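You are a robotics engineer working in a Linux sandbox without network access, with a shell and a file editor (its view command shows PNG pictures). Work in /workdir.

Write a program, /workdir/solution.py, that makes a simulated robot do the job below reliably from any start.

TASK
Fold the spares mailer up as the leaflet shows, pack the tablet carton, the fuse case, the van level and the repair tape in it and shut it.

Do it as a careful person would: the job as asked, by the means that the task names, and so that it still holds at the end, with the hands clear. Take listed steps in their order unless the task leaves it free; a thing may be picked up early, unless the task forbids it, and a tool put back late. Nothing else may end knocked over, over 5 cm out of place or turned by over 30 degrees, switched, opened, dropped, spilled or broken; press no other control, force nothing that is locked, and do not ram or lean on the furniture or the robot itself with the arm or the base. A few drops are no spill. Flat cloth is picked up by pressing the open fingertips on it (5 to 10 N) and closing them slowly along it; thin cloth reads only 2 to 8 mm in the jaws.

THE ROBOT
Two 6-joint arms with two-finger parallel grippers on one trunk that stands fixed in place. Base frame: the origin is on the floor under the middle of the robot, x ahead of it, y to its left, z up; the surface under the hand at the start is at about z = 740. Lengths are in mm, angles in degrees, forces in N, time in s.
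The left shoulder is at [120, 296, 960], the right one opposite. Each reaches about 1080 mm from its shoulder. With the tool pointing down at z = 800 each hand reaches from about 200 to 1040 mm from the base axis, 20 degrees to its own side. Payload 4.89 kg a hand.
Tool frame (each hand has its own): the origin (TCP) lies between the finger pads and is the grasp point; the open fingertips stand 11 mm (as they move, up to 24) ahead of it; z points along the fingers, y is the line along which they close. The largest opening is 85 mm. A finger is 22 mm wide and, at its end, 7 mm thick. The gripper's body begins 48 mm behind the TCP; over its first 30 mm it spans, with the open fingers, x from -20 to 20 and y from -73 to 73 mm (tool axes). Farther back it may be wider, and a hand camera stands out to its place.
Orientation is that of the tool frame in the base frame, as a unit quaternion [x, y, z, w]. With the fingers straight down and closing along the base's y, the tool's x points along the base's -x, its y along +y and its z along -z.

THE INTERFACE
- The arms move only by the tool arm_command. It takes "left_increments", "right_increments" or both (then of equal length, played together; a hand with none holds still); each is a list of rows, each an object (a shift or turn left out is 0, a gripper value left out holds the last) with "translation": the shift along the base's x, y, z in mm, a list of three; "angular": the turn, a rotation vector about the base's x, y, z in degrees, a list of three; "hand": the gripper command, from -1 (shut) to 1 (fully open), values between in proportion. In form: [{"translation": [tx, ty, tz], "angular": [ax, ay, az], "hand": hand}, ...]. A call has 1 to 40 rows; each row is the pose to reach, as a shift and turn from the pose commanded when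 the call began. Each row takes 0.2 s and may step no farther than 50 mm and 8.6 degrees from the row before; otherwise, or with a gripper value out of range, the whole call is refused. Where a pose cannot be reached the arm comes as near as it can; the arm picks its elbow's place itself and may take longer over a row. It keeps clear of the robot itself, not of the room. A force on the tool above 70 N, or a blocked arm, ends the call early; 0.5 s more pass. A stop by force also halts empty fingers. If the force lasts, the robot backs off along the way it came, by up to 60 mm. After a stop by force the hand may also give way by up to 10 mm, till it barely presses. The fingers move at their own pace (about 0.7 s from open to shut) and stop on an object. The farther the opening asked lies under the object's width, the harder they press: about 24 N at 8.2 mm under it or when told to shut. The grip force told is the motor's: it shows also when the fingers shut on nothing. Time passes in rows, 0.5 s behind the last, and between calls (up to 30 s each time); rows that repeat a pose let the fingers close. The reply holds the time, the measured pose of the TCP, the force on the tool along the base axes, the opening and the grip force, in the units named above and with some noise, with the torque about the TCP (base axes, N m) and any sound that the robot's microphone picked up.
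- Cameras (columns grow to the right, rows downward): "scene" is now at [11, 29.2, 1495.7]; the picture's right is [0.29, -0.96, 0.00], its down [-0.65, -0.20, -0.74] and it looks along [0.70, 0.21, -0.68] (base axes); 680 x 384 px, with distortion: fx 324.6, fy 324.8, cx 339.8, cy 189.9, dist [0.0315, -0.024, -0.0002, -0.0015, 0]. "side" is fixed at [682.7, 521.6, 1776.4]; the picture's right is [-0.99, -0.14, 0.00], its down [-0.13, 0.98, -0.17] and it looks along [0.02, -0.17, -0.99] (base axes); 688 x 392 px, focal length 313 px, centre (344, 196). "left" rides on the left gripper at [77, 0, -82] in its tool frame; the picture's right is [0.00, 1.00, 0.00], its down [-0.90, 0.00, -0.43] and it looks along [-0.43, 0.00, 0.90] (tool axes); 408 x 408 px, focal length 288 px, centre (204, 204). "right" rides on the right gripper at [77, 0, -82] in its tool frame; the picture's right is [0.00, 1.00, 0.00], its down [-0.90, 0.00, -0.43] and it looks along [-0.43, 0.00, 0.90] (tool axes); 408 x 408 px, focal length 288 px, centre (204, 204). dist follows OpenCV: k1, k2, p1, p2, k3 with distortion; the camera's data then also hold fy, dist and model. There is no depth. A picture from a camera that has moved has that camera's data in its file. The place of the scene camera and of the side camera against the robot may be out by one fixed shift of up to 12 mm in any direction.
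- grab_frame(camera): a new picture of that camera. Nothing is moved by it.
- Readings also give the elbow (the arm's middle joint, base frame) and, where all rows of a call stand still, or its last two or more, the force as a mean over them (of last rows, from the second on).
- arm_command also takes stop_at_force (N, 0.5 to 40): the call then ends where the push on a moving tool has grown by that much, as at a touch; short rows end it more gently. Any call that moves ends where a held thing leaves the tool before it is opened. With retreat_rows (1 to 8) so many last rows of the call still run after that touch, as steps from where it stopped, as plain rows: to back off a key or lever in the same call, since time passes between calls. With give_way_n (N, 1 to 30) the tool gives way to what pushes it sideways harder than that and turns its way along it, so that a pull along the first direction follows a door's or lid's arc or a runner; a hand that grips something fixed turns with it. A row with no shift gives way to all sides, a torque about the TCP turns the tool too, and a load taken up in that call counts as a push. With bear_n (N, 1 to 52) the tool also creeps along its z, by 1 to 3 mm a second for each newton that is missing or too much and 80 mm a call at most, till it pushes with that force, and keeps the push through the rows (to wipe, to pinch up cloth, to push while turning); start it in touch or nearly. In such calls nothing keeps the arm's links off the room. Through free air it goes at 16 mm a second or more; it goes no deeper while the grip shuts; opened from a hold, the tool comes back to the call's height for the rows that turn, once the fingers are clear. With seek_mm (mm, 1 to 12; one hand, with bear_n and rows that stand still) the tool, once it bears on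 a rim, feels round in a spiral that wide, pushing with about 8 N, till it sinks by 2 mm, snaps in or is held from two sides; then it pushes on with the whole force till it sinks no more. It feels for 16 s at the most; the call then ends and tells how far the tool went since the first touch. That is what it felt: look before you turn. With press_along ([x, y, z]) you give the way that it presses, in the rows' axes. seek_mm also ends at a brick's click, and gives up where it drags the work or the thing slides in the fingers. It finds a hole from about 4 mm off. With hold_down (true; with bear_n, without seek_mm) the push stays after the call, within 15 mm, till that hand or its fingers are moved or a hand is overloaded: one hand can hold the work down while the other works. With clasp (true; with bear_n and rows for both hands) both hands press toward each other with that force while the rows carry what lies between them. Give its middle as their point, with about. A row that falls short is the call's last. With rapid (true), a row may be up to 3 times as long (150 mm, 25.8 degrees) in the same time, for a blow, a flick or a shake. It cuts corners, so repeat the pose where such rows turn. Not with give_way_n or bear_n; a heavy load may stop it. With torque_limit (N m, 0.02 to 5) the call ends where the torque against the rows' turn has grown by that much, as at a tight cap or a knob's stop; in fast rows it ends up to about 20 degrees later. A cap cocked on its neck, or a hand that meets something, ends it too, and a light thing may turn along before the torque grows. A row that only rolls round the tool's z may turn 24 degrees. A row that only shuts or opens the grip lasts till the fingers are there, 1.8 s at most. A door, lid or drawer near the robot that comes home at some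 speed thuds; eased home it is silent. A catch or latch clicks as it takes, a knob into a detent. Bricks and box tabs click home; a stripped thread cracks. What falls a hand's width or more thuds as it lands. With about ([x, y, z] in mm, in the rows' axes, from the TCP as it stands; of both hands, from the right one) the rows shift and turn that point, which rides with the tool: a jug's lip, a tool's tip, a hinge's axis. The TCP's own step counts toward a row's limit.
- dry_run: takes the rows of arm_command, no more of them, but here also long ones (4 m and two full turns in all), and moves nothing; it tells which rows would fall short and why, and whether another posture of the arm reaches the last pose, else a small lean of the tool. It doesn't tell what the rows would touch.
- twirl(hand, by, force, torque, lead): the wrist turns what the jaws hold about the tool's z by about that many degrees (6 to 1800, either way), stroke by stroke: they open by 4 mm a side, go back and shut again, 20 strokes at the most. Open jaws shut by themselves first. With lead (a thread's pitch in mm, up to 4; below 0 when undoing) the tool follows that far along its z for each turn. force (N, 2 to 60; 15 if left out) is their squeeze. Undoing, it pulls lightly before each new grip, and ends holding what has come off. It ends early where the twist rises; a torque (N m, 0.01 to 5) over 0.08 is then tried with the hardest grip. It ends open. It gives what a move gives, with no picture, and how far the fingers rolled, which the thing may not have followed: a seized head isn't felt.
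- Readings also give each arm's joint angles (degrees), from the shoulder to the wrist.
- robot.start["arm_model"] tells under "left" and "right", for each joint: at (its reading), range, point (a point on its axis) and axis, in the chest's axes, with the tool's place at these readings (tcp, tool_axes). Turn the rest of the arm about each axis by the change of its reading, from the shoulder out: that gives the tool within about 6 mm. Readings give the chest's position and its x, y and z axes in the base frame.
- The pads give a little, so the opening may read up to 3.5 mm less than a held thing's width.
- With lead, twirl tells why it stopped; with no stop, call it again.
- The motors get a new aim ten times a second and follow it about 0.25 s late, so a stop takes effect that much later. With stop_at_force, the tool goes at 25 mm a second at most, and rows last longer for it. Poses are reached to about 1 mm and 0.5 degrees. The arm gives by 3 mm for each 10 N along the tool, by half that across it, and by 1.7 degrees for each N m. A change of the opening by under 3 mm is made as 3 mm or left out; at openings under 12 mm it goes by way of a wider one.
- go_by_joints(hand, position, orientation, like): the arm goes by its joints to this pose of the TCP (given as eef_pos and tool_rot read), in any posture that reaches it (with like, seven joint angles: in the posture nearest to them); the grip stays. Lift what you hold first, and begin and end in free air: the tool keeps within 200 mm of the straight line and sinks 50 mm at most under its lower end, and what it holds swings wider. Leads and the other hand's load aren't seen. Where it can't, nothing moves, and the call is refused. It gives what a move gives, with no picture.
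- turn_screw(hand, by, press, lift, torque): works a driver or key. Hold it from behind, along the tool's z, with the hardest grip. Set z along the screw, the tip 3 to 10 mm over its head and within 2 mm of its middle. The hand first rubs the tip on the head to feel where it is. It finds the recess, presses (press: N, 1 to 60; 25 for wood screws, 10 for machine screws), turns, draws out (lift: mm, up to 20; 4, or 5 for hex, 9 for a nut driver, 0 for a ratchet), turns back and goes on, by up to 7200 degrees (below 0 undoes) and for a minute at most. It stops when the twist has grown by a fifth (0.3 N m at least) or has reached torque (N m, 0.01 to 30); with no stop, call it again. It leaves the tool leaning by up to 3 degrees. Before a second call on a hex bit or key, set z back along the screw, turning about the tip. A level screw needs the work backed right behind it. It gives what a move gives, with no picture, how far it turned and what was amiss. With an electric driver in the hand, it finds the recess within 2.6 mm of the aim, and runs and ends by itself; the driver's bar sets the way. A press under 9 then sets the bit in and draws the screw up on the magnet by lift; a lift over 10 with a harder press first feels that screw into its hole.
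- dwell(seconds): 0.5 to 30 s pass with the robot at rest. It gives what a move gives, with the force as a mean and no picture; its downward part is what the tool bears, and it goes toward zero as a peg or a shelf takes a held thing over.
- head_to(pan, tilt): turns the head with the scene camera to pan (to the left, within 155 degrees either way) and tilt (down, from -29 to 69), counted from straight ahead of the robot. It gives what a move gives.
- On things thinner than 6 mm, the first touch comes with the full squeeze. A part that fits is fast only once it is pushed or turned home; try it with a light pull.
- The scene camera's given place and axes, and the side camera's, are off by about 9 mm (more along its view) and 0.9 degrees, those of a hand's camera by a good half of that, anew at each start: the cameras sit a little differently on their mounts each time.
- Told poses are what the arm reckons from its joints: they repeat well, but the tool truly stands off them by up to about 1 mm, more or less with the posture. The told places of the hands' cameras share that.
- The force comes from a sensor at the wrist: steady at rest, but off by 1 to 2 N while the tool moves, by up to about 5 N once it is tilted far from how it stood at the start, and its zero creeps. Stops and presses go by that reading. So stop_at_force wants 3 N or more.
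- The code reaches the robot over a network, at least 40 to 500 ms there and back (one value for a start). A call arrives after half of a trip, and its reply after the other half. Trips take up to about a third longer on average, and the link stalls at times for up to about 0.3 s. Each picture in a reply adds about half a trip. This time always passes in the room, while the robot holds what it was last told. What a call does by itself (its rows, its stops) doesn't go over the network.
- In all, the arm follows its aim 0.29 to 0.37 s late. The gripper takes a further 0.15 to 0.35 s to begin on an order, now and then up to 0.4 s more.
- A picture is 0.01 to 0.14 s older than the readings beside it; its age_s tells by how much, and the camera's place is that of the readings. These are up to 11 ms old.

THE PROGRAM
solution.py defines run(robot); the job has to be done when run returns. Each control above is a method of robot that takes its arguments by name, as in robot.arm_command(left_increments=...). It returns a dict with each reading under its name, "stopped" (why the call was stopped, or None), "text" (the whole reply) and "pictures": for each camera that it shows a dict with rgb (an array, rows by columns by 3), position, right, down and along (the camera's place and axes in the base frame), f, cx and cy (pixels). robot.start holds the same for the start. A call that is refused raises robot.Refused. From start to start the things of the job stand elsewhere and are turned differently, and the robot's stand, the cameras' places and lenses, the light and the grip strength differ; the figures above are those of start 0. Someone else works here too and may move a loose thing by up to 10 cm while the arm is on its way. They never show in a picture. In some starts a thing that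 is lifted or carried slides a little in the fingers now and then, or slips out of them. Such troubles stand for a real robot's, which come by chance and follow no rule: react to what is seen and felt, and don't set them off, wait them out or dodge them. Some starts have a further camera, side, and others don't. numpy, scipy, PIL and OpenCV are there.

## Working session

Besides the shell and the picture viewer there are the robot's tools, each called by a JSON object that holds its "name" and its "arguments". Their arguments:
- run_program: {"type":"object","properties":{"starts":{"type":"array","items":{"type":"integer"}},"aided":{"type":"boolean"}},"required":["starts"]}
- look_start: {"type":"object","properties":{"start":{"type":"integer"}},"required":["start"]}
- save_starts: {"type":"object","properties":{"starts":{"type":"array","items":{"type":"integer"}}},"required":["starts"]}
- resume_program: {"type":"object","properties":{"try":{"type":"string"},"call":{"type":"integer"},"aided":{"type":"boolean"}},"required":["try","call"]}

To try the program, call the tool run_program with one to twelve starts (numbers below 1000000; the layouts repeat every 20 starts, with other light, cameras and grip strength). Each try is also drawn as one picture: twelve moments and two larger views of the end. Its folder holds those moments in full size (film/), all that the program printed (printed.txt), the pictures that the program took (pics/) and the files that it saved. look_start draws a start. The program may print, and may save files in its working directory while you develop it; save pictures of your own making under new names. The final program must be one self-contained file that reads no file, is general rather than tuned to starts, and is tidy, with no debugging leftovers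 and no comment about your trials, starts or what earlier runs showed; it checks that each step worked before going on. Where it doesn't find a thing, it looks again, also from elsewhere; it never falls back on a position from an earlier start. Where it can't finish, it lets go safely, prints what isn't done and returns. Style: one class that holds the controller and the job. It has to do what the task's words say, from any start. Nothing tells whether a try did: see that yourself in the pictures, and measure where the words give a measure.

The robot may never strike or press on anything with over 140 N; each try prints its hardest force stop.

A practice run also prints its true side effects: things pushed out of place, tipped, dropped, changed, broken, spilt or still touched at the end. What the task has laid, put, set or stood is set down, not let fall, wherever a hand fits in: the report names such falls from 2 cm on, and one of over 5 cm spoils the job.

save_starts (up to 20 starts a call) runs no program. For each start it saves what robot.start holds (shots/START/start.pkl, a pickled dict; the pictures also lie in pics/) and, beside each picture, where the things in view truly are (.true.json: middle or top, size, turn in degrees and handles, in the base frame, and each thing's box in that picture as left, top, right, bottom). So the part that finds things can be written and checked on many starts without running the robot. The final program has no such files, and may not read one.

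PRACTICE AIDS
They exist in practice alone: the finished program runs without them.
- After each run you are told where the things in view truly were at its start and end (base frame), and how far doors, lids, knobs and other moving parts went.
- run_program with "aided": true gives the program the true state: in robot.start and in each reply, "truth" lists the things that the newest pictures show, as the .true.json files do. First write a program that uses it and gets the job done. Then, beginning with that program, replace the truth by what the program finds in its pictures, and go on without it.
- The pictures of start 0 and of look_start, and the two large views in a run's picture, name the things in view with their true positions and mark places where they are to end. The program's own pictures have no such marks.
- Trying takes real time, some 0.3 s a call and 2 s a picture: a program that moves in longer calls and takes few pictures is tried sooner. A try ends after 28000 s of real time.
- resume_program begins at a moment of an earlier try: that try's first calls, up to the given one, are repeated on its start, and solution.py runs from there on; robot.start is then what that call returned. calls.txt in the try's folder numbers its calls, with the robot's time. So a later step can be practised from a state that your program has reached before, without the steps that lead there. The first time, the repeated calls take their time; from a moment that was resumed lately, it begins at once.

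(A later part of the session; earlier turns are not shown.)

{"name": "resume_program", "arguments": {"try": "052_start209", "call": 376, "aided": true}}

```text
start 209: the program ran to its end; ended at 859 s after 30 calls; force stops 0; side effects: none; picture: runs/058_start209/film.png
truly, at the start (base frame, mm): spares mailer middle [775.0, 133.0, 741.0], turned 156.0 degrees; tablet carton middle [1004.0, 180.0, 749.0], turned -24.0 degrees; spares mailer inside top [773.0, 129.0, 743.0], turned 156.0 degrees; fuse case middle [1061.0, -79.0, 749.0], turned -175.0 degrees; van level middle [503.0, 43.0, 748.0], turned 131.0 degrees; repair tape middle [486.0, -49.0, 749.0], turned 37.0 degrees; spares mailer tuck flap middle [673.0, -95.0, 741.0], turned to -0.0 degrees (shut 90.0, open 0.0); spares mailer right front ear middle [699.0, 259.0, 741.0], turned to -0.0 degrees (shut 90.0, open 0.0); spares mailer right inner wall middle [599.0, 211.0, 741.0], turned to 0.0 degrees (shut 90.0, open 0.0); spares mailer right wall top middle [628.0, 198.0, 741.0], turned to 0.0 degrees (shut 90.0, open 0.0); spares mailer right outer wall middle [658.0, 185.0, 741.0], turned to -0.0 degrees (shut 90.0, open 0.0); spares mailer right lid wing middle [606.0, 21.0, 741.0], turned to 0.0 degrees (shut 90.0, open 0.0); spares mailer lid middle [706.0, -22.0, 741.0], turned to -0.0 degrees (shut 90.0, open 0.0); leaflet middle [881.0, -301.0, 873.0], turned -178.0 degrees; spares mailer front wall middle [809.0, 211.0, 741.0], turned to 0.0 degrees (shut 90.0, open 0.0); spares mailer left lid wing middle [804.0, -67.0, 741.0], turned to 0.0 degrees (shut 90.0, open 0.0)
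truly, at the end (base frame, mm): spares mailer middle [512.0, 72.0, 741.0], turned -91.0 degrees; tablet carton middle [517.0, 105.0, 752.0], turned 180.0 degrees; spares mailer inside top [516.0, 72.0, 743.0], turned -91.0 degrees; fuse case middle [522.0, 40.0, 752.0], turned 179.0 degrees; van level middle [521.0, 105.0, 770.0], turned -1.0 degrees; repair tape middle [521.0, 40.0, 770.0], turned -13.0 degrees; spares mailer right wall top middle [511.0, -23.0, 800.0], turned to 82.7 degrees (shut 90.0, open 0.0); spares mailer lid middle [512.0, 72.0, 797.0], turned to 91.2 degrees (shut 90.0, open 0.0); spares mailer right lid wing middle [511.0, -14.0, 776.0], turned to 91.8 degrees (shut 90.0, open 0.0); spares mailer right inner wall middle [511.0, -19.0, 772.0], turned to 96.5 degrees (shut 90.0, open 0.0); spares mailer right outer wall middle [511.0, -27.0, 771.0], turned to 89.6 degrees (shut 90.0, open 0.0); spares mailer right back ear middle [542.0, -24.0, 769.0], turned to 89.5 degrees (shut 90.0, open 0.0); spares mailer right front ear middle [479.0, -23.0, 770.0], turned to 89.5 degrees (shut 90.0, open 0.0); spares mailer back wall middle [568.0, 71.0, 771.0], turned to 91.2 degrees (shut 90.0, open 0.0); spares mailer front wall middle [455.0, 73.0, 770.0], turned to 89.2 degrees (shut 90.0, open 0.0); spares mailer tuck flap middle [458.0, 73.0, 769.0], turned to 88.3 degrees (shut 90.0, open 0.0)
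truly, parts that move: spares mailer tuck flap turns from 90 (shut) to 0 (open) degrees: -0 at the start, -0 to 129.8 on the way, 88.3 at the end; spares mailer right front ear turns from 90 (shut) to 0 (open) degrees: -0 at the start, -7.4 to 165.7 on the way, 89.5 at the end; spares mailer right inner wall turns from 90 (shut) to 0 (open) degrees: 0 at the start, 0 to 109.7 on the way, 96.5 at the end; spares mailer right wall top turns from 90 (shut) to 0 (open) degrees: 0 at the start, 0 to 91.4 on the way, 82.7 at the end; spares mailer right outer wall turns from 90 (shut) to 0 (open) degrees: -0 at the start, -0 to 90.3 on the way, 89.6 at the end; spares mailer right lid wing turns from 90 (shut) to 0 (open) degrees: 0 at the start, 0 to 157.9 on the way, 91.8 at the end; spares mailer lid turns from 90 (shut) to 0 (open) degrees: -0 at the start, -0.8 to 91.2 on the way, 91.2 at the end; spares mailer front wall turns from 90 (shut) to 0 (open) degrees: 0 at the start, 0 to 139.9 on the way, 89.2 at the end
```

```bash
cd /workdir; cat $(ls -d runs/* | tail -1)/log.txt | cut -c1-260
```

```text
3 t807 track r True 0.28 moved 1 off [1.2 3. ] -0.4 tilt 0 
5 t811 1506 False {'lid': 0.4, 'tuck': 58.0, 'back': 90.6, 'front': 90.1, 'left wing': 89.4, 'right wing': 91.9} 0 [1.2 3.  1. ]  | L [-0. -0. -0.] 85.1 R [-0.  0.  0.] 0.0 26.6
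7 t818 1486 False {'lid': 0.8, 'tuck': 129.8, 'back': 90.5, 'front': 90.1, 'left wing': 89.4, 'right wing': 91.8} 0 [0.2 3.  2. ]  | L [-0. -0. -0.] 85.1 R [-0.  1.  3.] 22.0 5.2
9 t824 1488 False {'lid': 54.7, 'tuck': 113.0, 'back': 91.3, 'front': 90.1, 'left wing': 89.3, 'right wing': 91.8} 0 [1.1 4.  1. ]  | L [-1. -0. -1.] 85.1 R [-2.  2.  4.] 33.2 2.5
11 t827 1489 False {'lid': 71.2, 'tuck': 102.7, 'back': 91.3, 'front': 89.7, 'left wing': 89.3, 'right wing': 91.8} 0 [1.1 5.  1. ]  | L [-0. -0. -0.] 85.1 R [-2.  0.  5.] 32.3 0.7
13 t830 1491 False {'lid': 72.7, 'tuck': 102.1, 'back': 91.3, 'front': 89.7, 'left wing': 89.3, 'right wing': 91.8} 0 [1.1 4.  1. ]  | L [-0. -0. -1.] 85.1 R [-1.  0.  2.] 66.4 0.1
15 t833 1511 False {'lid': 84.7, 'tuck': 94.5, 'back': 91.3, 'front': 89.4, 'left wing': 89.3, 'right wing': 91.8} 0 [1.1 4.  1. ]  | L [-0. -0. -0.] 85.1 R [1. 1. 4.] 66.9 1.3
17 t835 1512 False {'lid': 91.2, 'tuck': 88.3, 'back': 91.3, 'front': 89.2, 'left wing': 89.3, 'right wing': 91.8} 0 [1.1 4.  1. ]  | L [-0. -1. -0.] 85.1 R [ 0. -1.  9.] 67.5 2.6
19 t839 wait[3] off [1.1 4. ] -0.4 tilt 0 tuck=88 liw=96  | L [-0. -1. -1.] 85.1 R [ 0. -0.  9.] 67.5
21 t843 1514 False {'lid': 91.2, 'tuck': 88.3, 'back': 91.2, 'front': 89.2, 'left wing': 89.3, 'right wing': 91.8} 0 [1.1 4.  1. ]  | L [-0. -0. -0.] 85.1 R [-0.  0. -0.] 85.1 0.1
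23 t847 wait[3] off [1.1 4. ] -0.4 tilt 0 tuck=88  | L [-0. -0. -0.] 85.1 R [-0. -0. -0.] 85.1
26 t849 track r True 0.22/0.21/0.24/0.25/0.36 moved 1 off [0.9 3.1] -0.6 tilt 0 
      crease lid 92.0 true 91.2
29 t855 track r True 0.19/0.21/0.27/0.28/0.34 moved 1 off [0.8 2.5] -0.9 tilt 0 
      crease lid 92.0 true 91.2
30 t855 end off [0.8 2.5] -0.9 tilt 0   | L [-0. -0. -0.] 85.1 R [-0.  0. -0.] 85.1
```

```bash
cd /workdir/src; cat c_see.py
```

```text
    # ------------------------------------------------------------------ seeing the table

    def picture(self, camera):
        shot = self.robot.grab_frame(camera=camera)["pictures"][camera]
        return {**shot, "position": np.array(shot["position"], float)}

    def look(self, hand):
        """A picture from a hand in free air, once it has come to rest."""
        self.go(hand, self.aim[hand])
        self.aim[hand] = Pose(*self.measured(hand), self.aim[hand].gap)
        return remounted(self.picture(hand), self.mount_errors[hand])

    def watch(self, hand, point, height):
        """A picture of a point of the table from above, or aslant if it is far."""
        self.park(HAND[-SIDE[hand]])
        home = homeward(hand, point)
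        for slant in range(0, 56, 4):
            pose = swung(overlook(point, height, home), point, heading(home + 90), slant)
            pose = shifted(pose, UP * max(0, TABLE + height - pose.p[2]))
            if spare_reach(hand, pose) > 15:
                break
        self.travel(hand, pose)
        return self.look(hand)

    def views(self):
        """Pictures of the whole table: from the head, turned several ways, and then from the hands."""
        for pan, tilt in ((8, 47), (28, 42), (-12, 45)):
            for hand in SIDE:
                self.park(hand)
            self.take_readings(self.robot.head_to(pan=pan, tilt=tilt))
            yield self.picture("scene")
        for side, hand in HAND.items():
            for ahead, aside in ((0, 200), (250, 250), (300, 0)):
                yield self.watch(hand, self.workplace + vec(ahead, -side * aside, 0), 330)

    def find_table(self, shot):
        """Finds the table's outline and what stands on it."""
        centre = vec(680, 0, TABLE)
        points, colours, seen = plan_view(shot, centre, 850, 4.0)
        colours = cv2.GaussianBlur(colours, (0, 0), 1) + 4
        middle = seen & (np.linalg.norm(points - centre, axis=2) < 200)
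        warmth = np.log(colours[..., 0] / colours[..., 2])
        wood = (seen & (points[..., 0] > 100) & (warmth > 0.62 * np.median(warmth[middle]))
                & (colours[..., 0] > 0.3 * np.median(colours[middle, 0])))
        labels, _ = ndimage.label(ndimage.binary_opening(wood, iterations=2))
        if not labels[middle].any():
            raise RuntimeError("no table is to be seen")
        top = ndimage.binary_fill_holes(labels == np.bincount(labels[middle & (labels > 0)]).argmax())
        hull = cv2.fillPoly(np.zeros(top.shape, "u1"), [cv2.convexHull(np.argwhere(top)[:, ::-1].astype("i4"))], 1)
        rim = (top & ~ndimage.binary_erosion(top) & ndimage.binary_erosion(seen, iterations=3)
               & ~ndimage.binary_erosion(hull, iterations=25))

        def sides(angle):
            found = []
            for outward in (heading(angle + 90), heading(angle + 180), heading(angle - 90)):
                offsets = (points[rim] - centre) @ outward
                votes = ndimage.gaussian_filter1d(np.histogram(offsets, 500, (0, 1000))[0].astype(float), 2)
                found.append((votes.max() ** 2, 2 * votes.argmax() + 1))
            return np.array(found).T

        angle = max(np.arange(-30, 90, 0.5), key=lambda a: sides(a)[0].sum())
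        front, end, back = sides(angle)[1]
        self.edge, self.inward, self.depth = heading(angle), heading(angle - 90), front + back
        self.corner = centre - self.inward * front - self.edge * end
        labels, _ = ndimage.label(ndimage.binary_opening((self.inside_table(points) > 25) & seen & ~top, iterations=2))
        standing = points[(labels > 0) & (np.bincount(labels.ravel())[labels] > 900)][::3]
        # The leaflet leans back over the table behind its foot.
        taken = np.vstack([standing + self.inward * behind for behind in (0, 50, 100, 150, 200)] + [centre * 10])
        self.fixtures = cKDTree(taken[:, :2])

    def refine_edge(self, shot):
        """Puts the table's front edge right by a picture from a hand, which is truer than the head's."""
        points, colours, seen = plan_view(shot, self.origin, 330, 2.0)
        wood, inside = brownish(colours, seen), (points - self.corner) @ self.inward

        def share(middle):
            strip = seen & (abs(inside - middle) < 4)
            return wood[strip].mean() if strip.sum() > 100 else np.nan

        step, offset = max((np.nan_to_num(share(offset + 4) - share(offset - 4)), offset) for offset in range(-50, 51, 2))
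        if step > 0.35:
            self.corner = self.corner + self.inward * offset

    def inside_table(self, points):
        """How far points lie inside the table's outline."""
        local = (np.atleast_2d(points)[..., :2] - self.corner[:2]) @ np.array([self.edge[:2], self.inward[:2]]).T
        return np.minimum(local.min(-1), self.depth - local[..., 1])

    def calibrate(self, hand):
        """Finds how a hand's camera sits on its mount, from four views of the table."""
        centre, shots = self.workplace + vec(60, 0, 0), []
        for swing, back, height in ((-45, 70, 230), (0, -60, 190), (45, 70, 230), (0, 0, 270)):
            azimuth = homeward(hand, centre) + swing
            self.go(hand, overlook(centre + heading(azimuth) * back, height, azimuth))
            shots.append(self.look(hand))
        self.mount_errors[hand] = self.mount_error(shots, centre)
        self.park(hand)

    def mount_error(self, shots, centre):
        """The error of a camera's mount that makes its pictures of the table's grain agree."""
        views = []
        for shot in shots:
            points, colours, seen = plan_view(shot, centre, 330, 1.0)
            usable = brownish(colours, seen) & (self.inside_table(points) > 10) & (self.gaps(points).min(0) > 40)
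            grey = np.log(colours.sum(2) + 12)
            detail = cv2.GaussianBlur(grey, (0, 0), 1.2) - cv2.GaussianBlur(grey, (0, 0), 7)
            views.append((np.clip(128 + 900 * detail, 0, 255).astype("u1"), ndimage.binary_erosion(usable, iterations=14)))
        pairs = []
        for (a, (first, here)), (b, (second, there)) in combinations(enumerate(views), 2):
            marks = cv2.goodFeaturesToTrack(first, 150, 0.02, 9, mask=(here & there).astype("u1"), blockSize=9)
            if marks is None:
                continue
            moved = cv2.calcOpticalFlowPyrLK(first, second, marks, None, winSize=(21, 21), maxLevel=2)[0]
            back = cv2.calcOpticalFlowPyrLK(second, first, moved, None, winSize=(21, 21), maxLevel=2)[0]
            good = np.linalg.norm(back - marks, axis=2)[:, 0] < 0.3
            spots = [points[0, 0] + np.pad(cells[good, 0, ::-1], ((0, 0), (0, 1))) for cells in (marks, moved)]
            pairs.append([(shots[i], np.column_stack(project(shots[i], at)[:2])) for i, at in zip((a, b), spots)])

        def misfits(error):
            spots = [[table_points(remounted(shot, error), pixels) for shot, pixels in pair] for pair in pairs]
            return np.concatenate([(a - b)[:, :2].ravel() for a, b in spots] + [error / (5, 5, 5, 0.6, 0.6, 0.6)])

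        error = np.zeros(6)
        for scale in (3.0, 0.5):
            error = optimize.least_squares(misfits, error, loss="cauchy", f_scale=scale).x
        return error

    # ------------------------------------------------------------------ seeing the mailer

    def search_mailer(self, shot, centre, radius, yaws, cell):
        """The likeliest place and heading of the mailer over a wide area, by its level edges."""
        points, directions, _ = visible_edges(self.angles, (shot["position"] - centre) @ turn(UP, np.mean(yaws)))
        half, layers, places = int(300 / cell), [], []
        for height in (2.0, 60.0):
            chosen = (abs(points[:, 2] - height) < 5) & (abs(directions[:, 2]) < 0.2)
            if chosen.any():
                grid, colours, seen = plan_view(shot, centre, radius + 300, cell, height)
                layers.append((chosen, cv2.GaussianBlur(edge_field(colours, seen), (0, 0), 3.5 / cell)))
        for yaw in yaws:
            rotation, score = turn(UP, yaw), 0
            for chosen, field in layers:
                i, j, _ = np.round(points[chosen] @ rotation.T / cell + half).astype(int).T
                dx, dy, _ = rotation @ directions[chosen].T
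                stencil = np.zeros((2 * half + 1, 2 * half + 1, 2), "f4")
                stencil[i, j] = np.column_stack([dx * dx - dy * dy, -2 * dx * dy])
                score = score + cv2.matchTemplate(field, stencil, cv2.TM_CCORR)
            i, j = np.unravel_index(score.argmax(), score.shape)
            places.append((score.max(), vec(*grid[i + half, j + half, :2], TABLE), yaw))
        return max(places, key=lambda place: place[0])[1:]

    def fit_mailer(self, shot, field, origin, yaw):
        """Improves a guess at the mailer's place.  Returns how well it fits, the place and the heading."""
        edges = visible_edges(self.angles, (shot["position"] - origin) @ turn(UP, yaw))
        change = np.zeros(3)
        for blur, step in ((3.0, 4.0), (1.0, 1.5)):
            soft = cv2.GaussianBlur(field, (0, 0), blur)
            best = optimize.minimize(
                lambda c: -edge_match(shot, soft, edges, origin + vec(c[0], c[1], 0), yaw + c[2] / 2).mean(), change,
                method="Nelder-Mead", options={"initial_simplex": change + step * np.eye(4, 3), "xatol": 0.05})
            change = best.x
        return -best.fun, origin + vec(change[0], change[1], 0), yaw + change[2] / 2

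    def best_fit(self, shot, field):
        """As `fit_mailer`, from where the mailer was last or, if that is clearly better, from a search round there."""
        near = self.fit_mailer(shot, field, self.origin, self.yaw)
        far = self.fit_mailer(shot, field, *self.search_mailer(shot, self.origin, 130, self.yaw + np.arange(-30, 31, 2), 2.5))
        return far if far[0] > 1.15 * near[0] else near

    def track(self, shot, shapes=({},)):
        """Measures the mailer's place, and which of some shapes it has, in a picture.  Tells whether it was found."""
        field, fits = picture_edges(shot), []
        for self.angles in [{**self.angles, **shape} for shape in shapes]:
            fits.append((*self.best_fit(shot, field), self.angles))
        fit, origin, yaw, self.angles = max(fits, key=lambda found: found[0])
        if fit > 0.1:
            self.origin, self.yaw, self.view = origin, wrap(yaw), shot
        return fit > 0.1

    def find_blank(self):
        """Measures the blank's place with the left hand; looks all over the table if it is not where it was."""
        def found():
            return any(self.track(self.watch("left", self.world(0, 20, 0), height)) for height in (250, 340))

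        if self.origin is not None and found():
            return
        for shot in self.views():
            middle = self.corner + self.edge * 550 + self.inward * 280
            self.origin, self.yaw = self.search_mailer(shot, middle, 380, np.arange(-180, 180, 2.5), 3.0)
            if found():
                return
        raise RuntimeError("the blank is not to be seen")

    def locate(self, side, first=None, shapes=({},)):
        """Measures the mailer's place with the hand of this side, from a second point of view if need be."""
        for pose in (first or self.lookout(side), self.top_view(side), self.lookout(side)):
            self.travel(HAND[side], pose)
            if self.track(self.look(HAND[side]), shapes):
                return
        raise RuntimeError("the mailer is not to be seen")

    def crease_angle(self, name, least, most):
        """The angle of a panel's crease that agrees best with the picture in which the mailer was last found."""
        field = cv2.GaussianBlur(picture_edges(self.view, outlines=True), (0, 0), 1.3)

        def fit(angle):
            edges = visible_edges({**self.angles, name: angle}, self.local(self.view["position"]))
            # Edges that fall together in the picture count only once.
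            pixels = np.column_stack(project(self.view, self.origin + edges[0] @ turn(UP, self.yaw).T)[:2])
            weights = 1 / cKDTree(pixels).query_ball_point(pixels, 4, return_length=True)
            return edge_match(self.view, field, edges, self.origin, self.yaw) @ weights / np.sqrt(weights.sum())

        return float(max(range(least, most + 1, 2), key=fit))

    # ------------------------------------------------------------------ seeing the things

    def spot_item(self, shot, name, centre, radius, cell, floor=0.0):
        """The place and heading of a thing that is `floor` over the table and near `centre`, or None."""
        length, width, height = ITEMS[name]
        points, colours, seen = plan_view(shot, centre, radius + 60, cell, floor + height / 2)
        seen &= self.inside_table(points) > -30
        body, key = item_colours(name, colours, seen)
        labels, _ = ndimage.label(ndimage.binary_closing(ndimage.binary_opening(body), iterations=int(np.ceil(2 / cell))))
        eye, found = shot["position"] - UP * (TABLE + floor), []
        for label in np.unique(labels[key & (labels > 0)]):
            blob = labels == label
            if (blob & key).sum() * cell ** 2 < 0.04 * length * width or (ndimage.binary_dilation(blob) & ~seen).any():
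                continue
            outline = cv2.convexHull((points[blob] - eye)[:, :2].astype("f4"))[:, 0]
            foot, top = (outline * float((eye[2] - z) / (eye[2] - height / 2)) for z in (0, height))
            area, core = cv2.intersectConvexConvex(foot, top)
            if area < 0.2 * length * width:
                continue
            angle = cv2.minAreaRect(core)[2]
            for yaw in (angle, angle + 90):
                # The far edges are those of the top; the near ones take in a side, too, if it is lit.
                frame = turn(UP, yaw)[:2, :2]
                low, high = (top @ frame).min(0), (top @ frame).max(0)
                excess = high - low - (length, width) + 1
                flank = np.clip(excess, 0, np.maximum(0, np.maximum(low, -high)) * height / (eye[2] - height))
                misfit = abs(excess - flank).max()
                if misfit < 5 + 5 * cell:
                    found.append((misfit, vec(*(eye[:2] + frame @ (low + high + np.sign(low) * flank) / 2), TABLE), yaw))
        return min(found, key=lambda place: place[0])[1:] if found else None

    def sight(self, name, shot):
        """Measures a thing's place in a picture from a hand.  Tells whether it was found."""
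        place = self.spot_item(shot, name, self.items[name][0], 130, 0.8)
        self.items[name] = place or self.items[name]
        return bool(place)

    def search_items(self, names):
        """Looks all over the table for these things."""
        missing = list(names)
        for shot in self.views():
            for name in missing[:]:
                place = self.spot_item(shot, name, self.workplace + vec(220, 120, 0), 600, 2.0)
                if place:
                    self.items[name] = place
                    missing.remove(name)
            if not missing:
                return
        raise RuntimeError(f"the {missing[0]} is not to be seen")

    def look_at_item(self, name, hand):
        """Measures a thing's place with a hand; looks all over the table if it is not where it was."""
        for _ in range(3):
            if any(self.sight(name, self.watch(hand, self.items[name][0], height)) for height in (150, 280)):
                return
            self.search_items([name])
            hand = self.nearer_hand(name)
        raise RuntimeError(f"the {name} is not to be made out")

    def nearer_hand(self, name):
        return min(SIDE, key=lambda hand: np.linalg.norm(self.items[name][0][:2] - ARM_AXIS[hand]))

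    def lies_in_mailer(self, name):
        """Whether a thing's colour shows inside the mailer's walls, in the picture in which that was last found."""
        length, width, height = ITEMS[name]
        points, colours, seen = plan_view(self.view, self.origin, 150, 1.0, STOWAGE[name][2] + height)
        inside = (abs(self.local(points)[..., :2]) < (90, 55)).all(2)
        return (item_colours(name, colours, seen)[1] & inside).sum() > 0.15 * length * width

    def gaps(self, points, but=None):
        """For each thing that lies about, how far the points are from it."""
        gaps = [np.full(points.shape[:-1], np.inf)]
        for name, (centre, yaw) in self.items.items():
            if name != but:
                beyond = abs((points - centre) @ turn(UP, yaw))[..., :2] - vec(*ITEMS[name][:2]) / 2
                gaps.append(np.linalg.norm(np.maximum(beyond, 0), axis=-1) + np.minimum(beyond.max(-1), 0))
        return np.array(gaps)

    def clearance(self, points, but=None):
        """The least distance from points to the leaflet and to the things that lie about."""
        points = np.atleast_2d(points)
        return min(self.gaps(points, but).min(), self.fixtures.query(points[:, :2], distance_upper_bound=120)[0].min())

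    def elbow_room(self, hand, pose):
        """How far an arm stays from a wall behind the table, and from the leaflet, which is 265 high and leans back."""
        points = skeleton(hand, pose)
        heights = np.minimum(points[:, 2] - TABLE, 265)
        across = self.fixtures.query(points[:, :2] - np.outer(heights / 2, self.inward[:2]), distance_upper_bound=120)[0]
        wall = self.depth - (points - self.corner) @ self.inward
        return np.minimum(wall, np.hypot(across, points[:, 2] - TABLE - heights)).min() - ARM_RADIUS

    def choose_workplace(self):
        """A place that both hands reach, with table under the mailer and room from the leaflet."""
        facing = turn(UP, WORK_YAW)
        borne = np.array([(x, y, 0) for x, y in ((98, -57), (-98, -57), (140, -15), (-140, -15))]) @ facing.T
        covered = np.vstack([BLANK[::4], [(x, y, 0) for x in (250, 320) for y in (-40, 40)]]) @ facing.T

        def cost(place):
            room = self.fixtures.query((place + covered)[:, :2], distance_upper_bound=50)[0].min()
            return (np.linalg.norm((place - vec(520, 0, TABLE)) * (1.5, 1, 1))
                    + 5 * max(0, 40 - self.inside_table(place + borne).min())
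                    + 3 * max(0, 620 - self.depth + (place - self.corner) @ self.inward)
                    + 5 * max(0, 50 - room))

        return min((vec(x, y, TABLE) for x in range(440, 601, 10) for y in range(-100, 121, 10)), key=cost)

    def survey(self):
        self.find_table(next(self.views()))
        self.workplace = self.choose_workplace()
        self.search_items(ITEMS)
        for hand in SIDE:
            self.calibrate(hand)
        for name in reversed(ITEMS):
            self.look_at_item(name, self.nearer_hand(name))
        self.find_blank()
        self.refine_edge(self.view)
```

```bash
cd /workdir/src; cat d_items.py
```

```text
    # ------------------------------------------------------------------ handling the things

    def crowding(self, name, hand, pose):
        """By how much the fingers, a low camera and the arm come too near to other things in this pose."""
        fingers = [pose.p + pose.R @ (x, way * (pose.gap / 2 + 7), z) for way in (-1, 1) for x, z in ((-8, 15), (8, 15), (8, -15))]
        camera = pose.p + pose.R @ CAMERA
        return (max(0, 16 - self.clearance(fingers, name)) + max(0, 40 - self.elbow_room(hand, pose))
                + max(0, min(35 - self.clearance(camera, name), TABLE + 50 - camera[2])))

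    def plan_grasp(self, name, hand, packing=False):
        """The plainest grasp of a thing within the hand's reach, or None.

        For packing, the jaws span the thing's width and the hand leans, so that it will clear the lid.
        """
        centre, yaw = self.items[name]
        length, width, height = ITEMS[name]
        home, is_round = homeward(hand, centre), length == width
        ways = (product((0, 2), (20, 14), (0,)) if packing else product(range(4), (0, 12, 22, 30, 37, 43), (0, 1)))
        grasps = []
        for (quarter, tilt, off_centre), skew in product(ways, (0, -10, 10, -20, 20, -30, 30)):
            along, span = (width, length) if quarter % 2 else (length, width)
            square = (home if is_round else yaw) + 90 * quarter
            gap = span if is_round else (span + 22 * abs(sind(skew))) / cosd(skew)
            if gap > 69 or abs(wrap(square + skew - home)) > 105 or (is_round and off_centre):
                continue
            out = heading(square + skew)
            rotation = axes(-out * sind(tilt) - UP * cosd(tilt), out)
            tips = centre + heading(square) * off_centre * (along / 2 - 17) + UP * max(height - 12, 4 + 11 * sind(tilt))
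            pose = Pose(tips - rotation[:, 2] * finger_length(span), rotation, min(OPEN, gap + 26))
            if min(spare_reach(hand, shifted(pose, UP * rise)) for rise in (0, 40)) > 7:
                cost = (abs(tilt - 20 * packing) + (0.1 if is_round else 1.5) * abs(skew)
                        + 6 * off_centre + 30 * (quarter % 2) + 8 * self.crowding(name, hand, pose))
                grasps.append(Grasp(cost, pose, span))
        return min(grasps, key=lambda grasp: grasp.cost, default=None)

    def holds(self, hand):
        """Whether the part-shut jaws are kept apart by a thing."""
        return self.opening(hand) > self.aim[hand].gap + 1

    def draw_nearer(self, name):
        """Drags a far thing toward an arm, with the fingertips on its top.  Tells whether an arm could."""
        (centre, yaw), (length, width, height) = self.items[name], ITEMS[name]
        nearer = self.nearer_hand(name)
        for (lean, stroke), hand in product(((48, 55), (48, 30), (55, 30)), (nearer, HAND[-SIDE[nearer]])):
            home = heading(homeward(hand, centre))
            spot = -home * 12
            if stroke < 55:
                # At the end of the arm's reach: toward the nearest corner, but not so near that the thing would tip.
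                corner = turn(UP, yaw) @ (np.sign(home @ turn(UP, yaw)) * vec(length / 2 - 4, width / 2 - 4, 0))
                spot = (home * length / 2 if length == width else corner) - home * 9
            touch = fingertip_on(hand, centre + UP * height + spot, lean)
            camera = [touch.p + touch.R @ CAMERA + home * along for along in (0, 35, 70)]
            if 1 < spare_reach(hand, touch) < 160 and self.elbow_room(hand, touch) > 20 and self.clearance(camera, name) > 25:
                self.park(HAND[-SIDE[hand]])
                self.rub(hand, touch, lambda pose: shifted(pose, home * stroke, pace=5.0), 4)
                self.look_at_item(name, hand)
                return True
        return False

    def pick(self, name, hand, packing=False):
        """Takes a thing that has just been looked at, and lifts it off the table.  Returns the grasp."""
        missed = False
        for _ in range(5):
            planned, grasp = self.items[name][0], self.plan_grasp(name, hand, packing)
            if not grasp:
                raise RuntimeError(f"the {name} is out of reach")
            near = drawn_back(shifted(grasp.pose, UP * 26), 12)
            self.park(HAND[-SIDE[hand]])
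            self.travel(hand, drawn_back(near, 50))
            self.go(hand, near)
            # From so near, the fingers may hide its outline: a look from above then has to do.
            missed = not self.sight(name, self.look(hand)) and not missed
            if missed:
                self.look_at_item(name, hand)
            elif np.linalg.norm(self.items[name][0] - planned) < 8:
                break
        else:
            raise RuntimeError(f"the {name} does not lie still")
        pose = shifted(grasp.pose, self.items[name][0] - planned, pace=SLOW)
        if self.go(hand, pose, stop_at_force=8):
            raise RuntimeError(f"a finger met something beside the {name}")
        self.jaws(hand, grasp.span - (7 if name == "repair tape" else 9))
        self.go(hand, shifted(self.aim[hand], UP * 30, pace=SLOW))
        if not self.holds(hand) or (packing and self.opening(hand) > grasp.span + 5):
            self.go(hand, shifted(self.aim[hand], -UP * 28, pace=SLOW), stop_at_force=4)
            raise RuntimeError(f"the {name} was not gripped")
        return grasp._replace(pose=pose)

    def haul(self, hand, goal):
        """Carries a thing to a pose: as low as it is held, but over any card in the way, the arm over the leaflet."""
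        start = self.aim[hand]
        card = self.world(0, 0, 0) + np.vstack(
            [EDGES[name][0] @ R.T + p for name, (R, p) in folded(self.angles).items()]) @ turn(UP, self.yaw).T
        near = cKDTree(np.linspace(start.p, goal.p, 30)[:, :2]).query(card[:, :2])[0] < 100
        height = max(start.p[2], goal.p[2], card[near, 2].max(initial=0) + 45)
        for extra in range(0, 101, 20):
            way = [shifted(pose, UP * (height + extra - pose.p[2]), pace=35.0) for pose in (start, goal)]
            if min(self.elbow_room(hand, row) for row in self.rows(hand, way) if row.p[2] > height + extra - 1) > 25:
                break
        self.go(hand, *way, goal)

    def set_down(self, name, hand, goal, play, *way):
        """Lowers a thing along a way until it rests at `goal`, and lets go of it."""
        if not self.holds(hand):
            raise RuntimeError(f"the {name} slipped out")
        self.go(hand, *way, shifted(goal, UP * 5, pace=SLOW), shifted(goal, -UP * 9, pace=3.0), stop_at_force=4)
        if self.aim[hand].p[2] > goal.p[2] + 12:
            raise RuntimeError(f"something is in the way of the {name}")
        self.jaws(hand, self.opening(hand) + play)
        self.go(hand, shifted(self.aim[hand], UP * 30, pace=SLOW), drawn_back(shifted(self.aim[hand], UP * 45), 55, pace=FAST))

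    def put_back(self, name, hand, grasp):
        """Returns a thing that is still in the hand to where it was taken from."""
        if self.holds(hand):
            home = grasp.pose._replace(gap=None)
            self.go(hand, shifted(self.aim[hand], UP * 20, pace=SLOW))
            self.haul(hand, shifted(home, UP * 30))
            self.set_down(name, hand, home, 20)

    def work_ground(self):
        """Points of the table that the blank and the hands need at the place of work."""
        lanes = [(side * x, y, 0) for side in HAND for x in (190, 250, 310, 370) for y in (-50, 20, 90)]
        return self.workplace + np.vstack([BLANK, lanes]) @ turn(UP, WORK_YAW).T

    def within_reach(self, points, side, margin=0):
        """Which points the hand of this side reaches with ease, its arm passing wide of the mailer's lid."""
        out = points[..., :2] - ARM_AXIS[HAND[side]]
        lid = (self.workplace + heading(WORK_YAW + 90) * LID_PLANE)[:2] - ARM_AXIS[HAND[side]]
        reach = np.linalg.norm(out, axis=-1)
        passing = np.linalg.norm(lid - out * np.clip(out @ lid / reach ** 2, 0, 1)[..., None], axis=-1)
        aside = side * (points - self.workplace) @ heading(WORK_YAW)
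        return np.min([reach - 425, 885 - reach, passing - 160, aside], axis=0) > margin

    def plan_move(self, name, hand):
        """Where this hand had best put a thing, to be out of the way and ready for packing: the cost and the spot."""
        grasp = self.plan_grasp(name, hand)
        spots = np.array([(x, y, TABLE) for x in range(250, 900, 10) for y in range(-500, 700, 10)])
        room, off_route = (cKDTree(ground[:, :2]).query(spots[:, :2])[0] for ground in (
            np.vstack([self.work_ground(), swept([(self.origin, self.yaw)])]), swept(self.route())))
        apart, leaflet, inside = self.gaps(spots, name).min(0), self.fixtures.query(spots[:, :2])[0], self.inside_table(spots)
        # Until the blank has been fetched, the left side is kept for it.
        handy = np.any([self.within_reach(spots, side, 15) for side in (HAND if self.angles["front"] else (1,))], axis=0)
        usable = (room > 58) & (apart > 52) & (leaflet > 80) & (inside > 45)
        costs = (np.maximum(0, 90 - np.minimum(room, off_route)) + 4 * np.maximum(0, 58 - off_route) + 100 * ~handy
                 + 1.5 * np.maximum(0, 75 - apart) + np.maximum(0, 140 - leaflet) + np.maximum(0, 90 - inside)
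                 + 0.05 * np.linalg.norm(spots - self.workplace, axis=1)
                 + 15 * (np.linalg.norm(spots[:, :2] - ARM_AXIS[HAND[-SIDE[hand]]], axis=1) < 900))
        for cost, spot in sorted(zip(costs[usable], spots[usable]), key=lambda option: option[0]) if grasp else ():
            goal = self.placing(name, hand, grasp, spot)
            if spare_reach(hand, goal) > 30 and self.crowding(name, hand, goal) < 3:
                return grasp.cost + cost, hand, spot
        return np.inf, hand, None

    def placing(self, name, hand, grasp, spot):
        """The pose that sets a thing down on a spot, with the hand turned toward its arm."""
        centre = self.items[name][0]
        turned = swung(grasp.pose, centre, UP, homeward(hand, spot) - bearing(grasp.pose.R[:, 0]))
        return shifted(turned, spot - centre)

    def set_aside(self, name):
        """Moves a thing to a free spot, with the hand that does that best."""
        self.look_at_item(name, self.nearer_hand(name))
        for _ in range(6):
            cost, hand, spot = min(self.plan_move(name, hand) for hand in SIDE)
            if cost < 160 or not self.draw_nearer(name):
                break
        if spot is None:
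            raise RuntimeError(f"there is no way to move the {name}")
        grasp = self.pick(name, hand)
        goal = self.placing(name, hand, grasp, spot)._replace(gap=None)
        try:
            self.haul(hand, shifted(goal, UP * 30))
            self.set_down(name, hand, goal, 20)
        except RuntimeError:
            self.put_back(name, hand, grasp)
            raise
        self.items[name] = (spot, self.items[name][1] + bearing(goal.R[:, 0]) - bearing(grasp.pose.R[:, 0]))
        self.park(hand)

    def clear_way(self, way):
        """Sets aside what the blank would run into, on this way or at the place of work.  Tells whether it did."""
        gaps = [self.gaps(points)[1:].min(1) for points in (swept([(self.origin, self.yaw)]), swept(way), self.work_ground())]
        crowding = [name for name, now, passing, working in zip(self.items, *gaps) if passing < min(8, now - 3) or working < 18]
        for name in crowding:
            self.insist(self.set_aside, name)
        return bool(crowding)

    def side_of(self, name):
        return 1 if self.local(self.items[name][0])[0] > 0 else -1

    def handy(self, name):
        """Whether a thing lies where the hand of its side can take it for packing."""
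        side = self.side_of(name)
        grasp = self.plan_grasp(name, HAND[side], packing=True)
        return self.within_reach(self.items[name][0], side) and grasp and grasp.cost < 150

    def bring_nearer(self):
        for name in sorted(self.items, key=lambda name: np.linalg.norm(self.items[name][0] - self.workplace)):
            if not self.handy(name):
                self.insist(self.set_aside, name)

    def stow(self, name):
        """Puts a thing in its place in the mailer."""
        side = self.side_of(name)
        hand = HAND[side]
        self.park(HAND[-side])
        self.locate(side)
        if self.lies_in_mailer(name):
            return
        self.look_at_item(name, hand)
        if not self.handy(name):
            self.set_aside(name)
            raise RuntimeError(f"the {name} had to be moved first")
        if self.side_of(name) != side:
            raise RuntimeError(f"the {name} lies on the other side now")
        grasp = self.pick(name, hand, packing=True)
        centre = self.items[name][0]
        facing = swung(grasp.pose, centre, UP, self.yaw - 90 - bearing(grasp.pose.R[:, 0]), gap=None)
        try:
            if self.local(centre)[1] > 140:
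                self.haul(hand, shifted(grasp.pose, self.world(side * 245, 140, 30) - centre, gap=None))
            self.haul(hand, shifted(facing, self.world(side * 245, -10, 30) - centre))
            centre = self.hold_of(name, hand, centre - facing.p)
            goal = facing._replace(p=self.world(*STOWAGE[name]) - centre)
            above = shifted(goal, self.along(0, -14, 74 - STOWAGE[name][2]), pace=35.0)
            self.go(hand, shifted(self.aim[hand], UP * 44, pace=BRISK), above, above)
            self.set_down(name, hand, goal, 7, shifted(goal, UP * 25, pace=SLOW))
        except RuntimeError:
            self.put_back(name, hand, grasp)
            raise
        self.locate(side, self.top_view(side))
        if not self.lies_in_mailer(name):
            raise RuntimeError(f"the {name} does not show in the mailer")

    def hold_of(self, name, hand, expected):
        """Where the middle of a thing's underside is from the TCP, as it may have slid in the fingers."""
        shot = self.look(hand)
        middle = self.aim[hand].p + expected
        place = self.spot_item(shot, name, middle, 60, 0.6, middle[2] - TABLE)
        slid = np.zeros(3) if place is None else (place[0] - middle) * (1, 1, 0)
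        return expected + slid * (np.linalg.norm(slid) > 5)

    def pack(self):
        for name in ITEMS:
            self.insist(self.stow, name, tries=6)
            del self.items[name]
```

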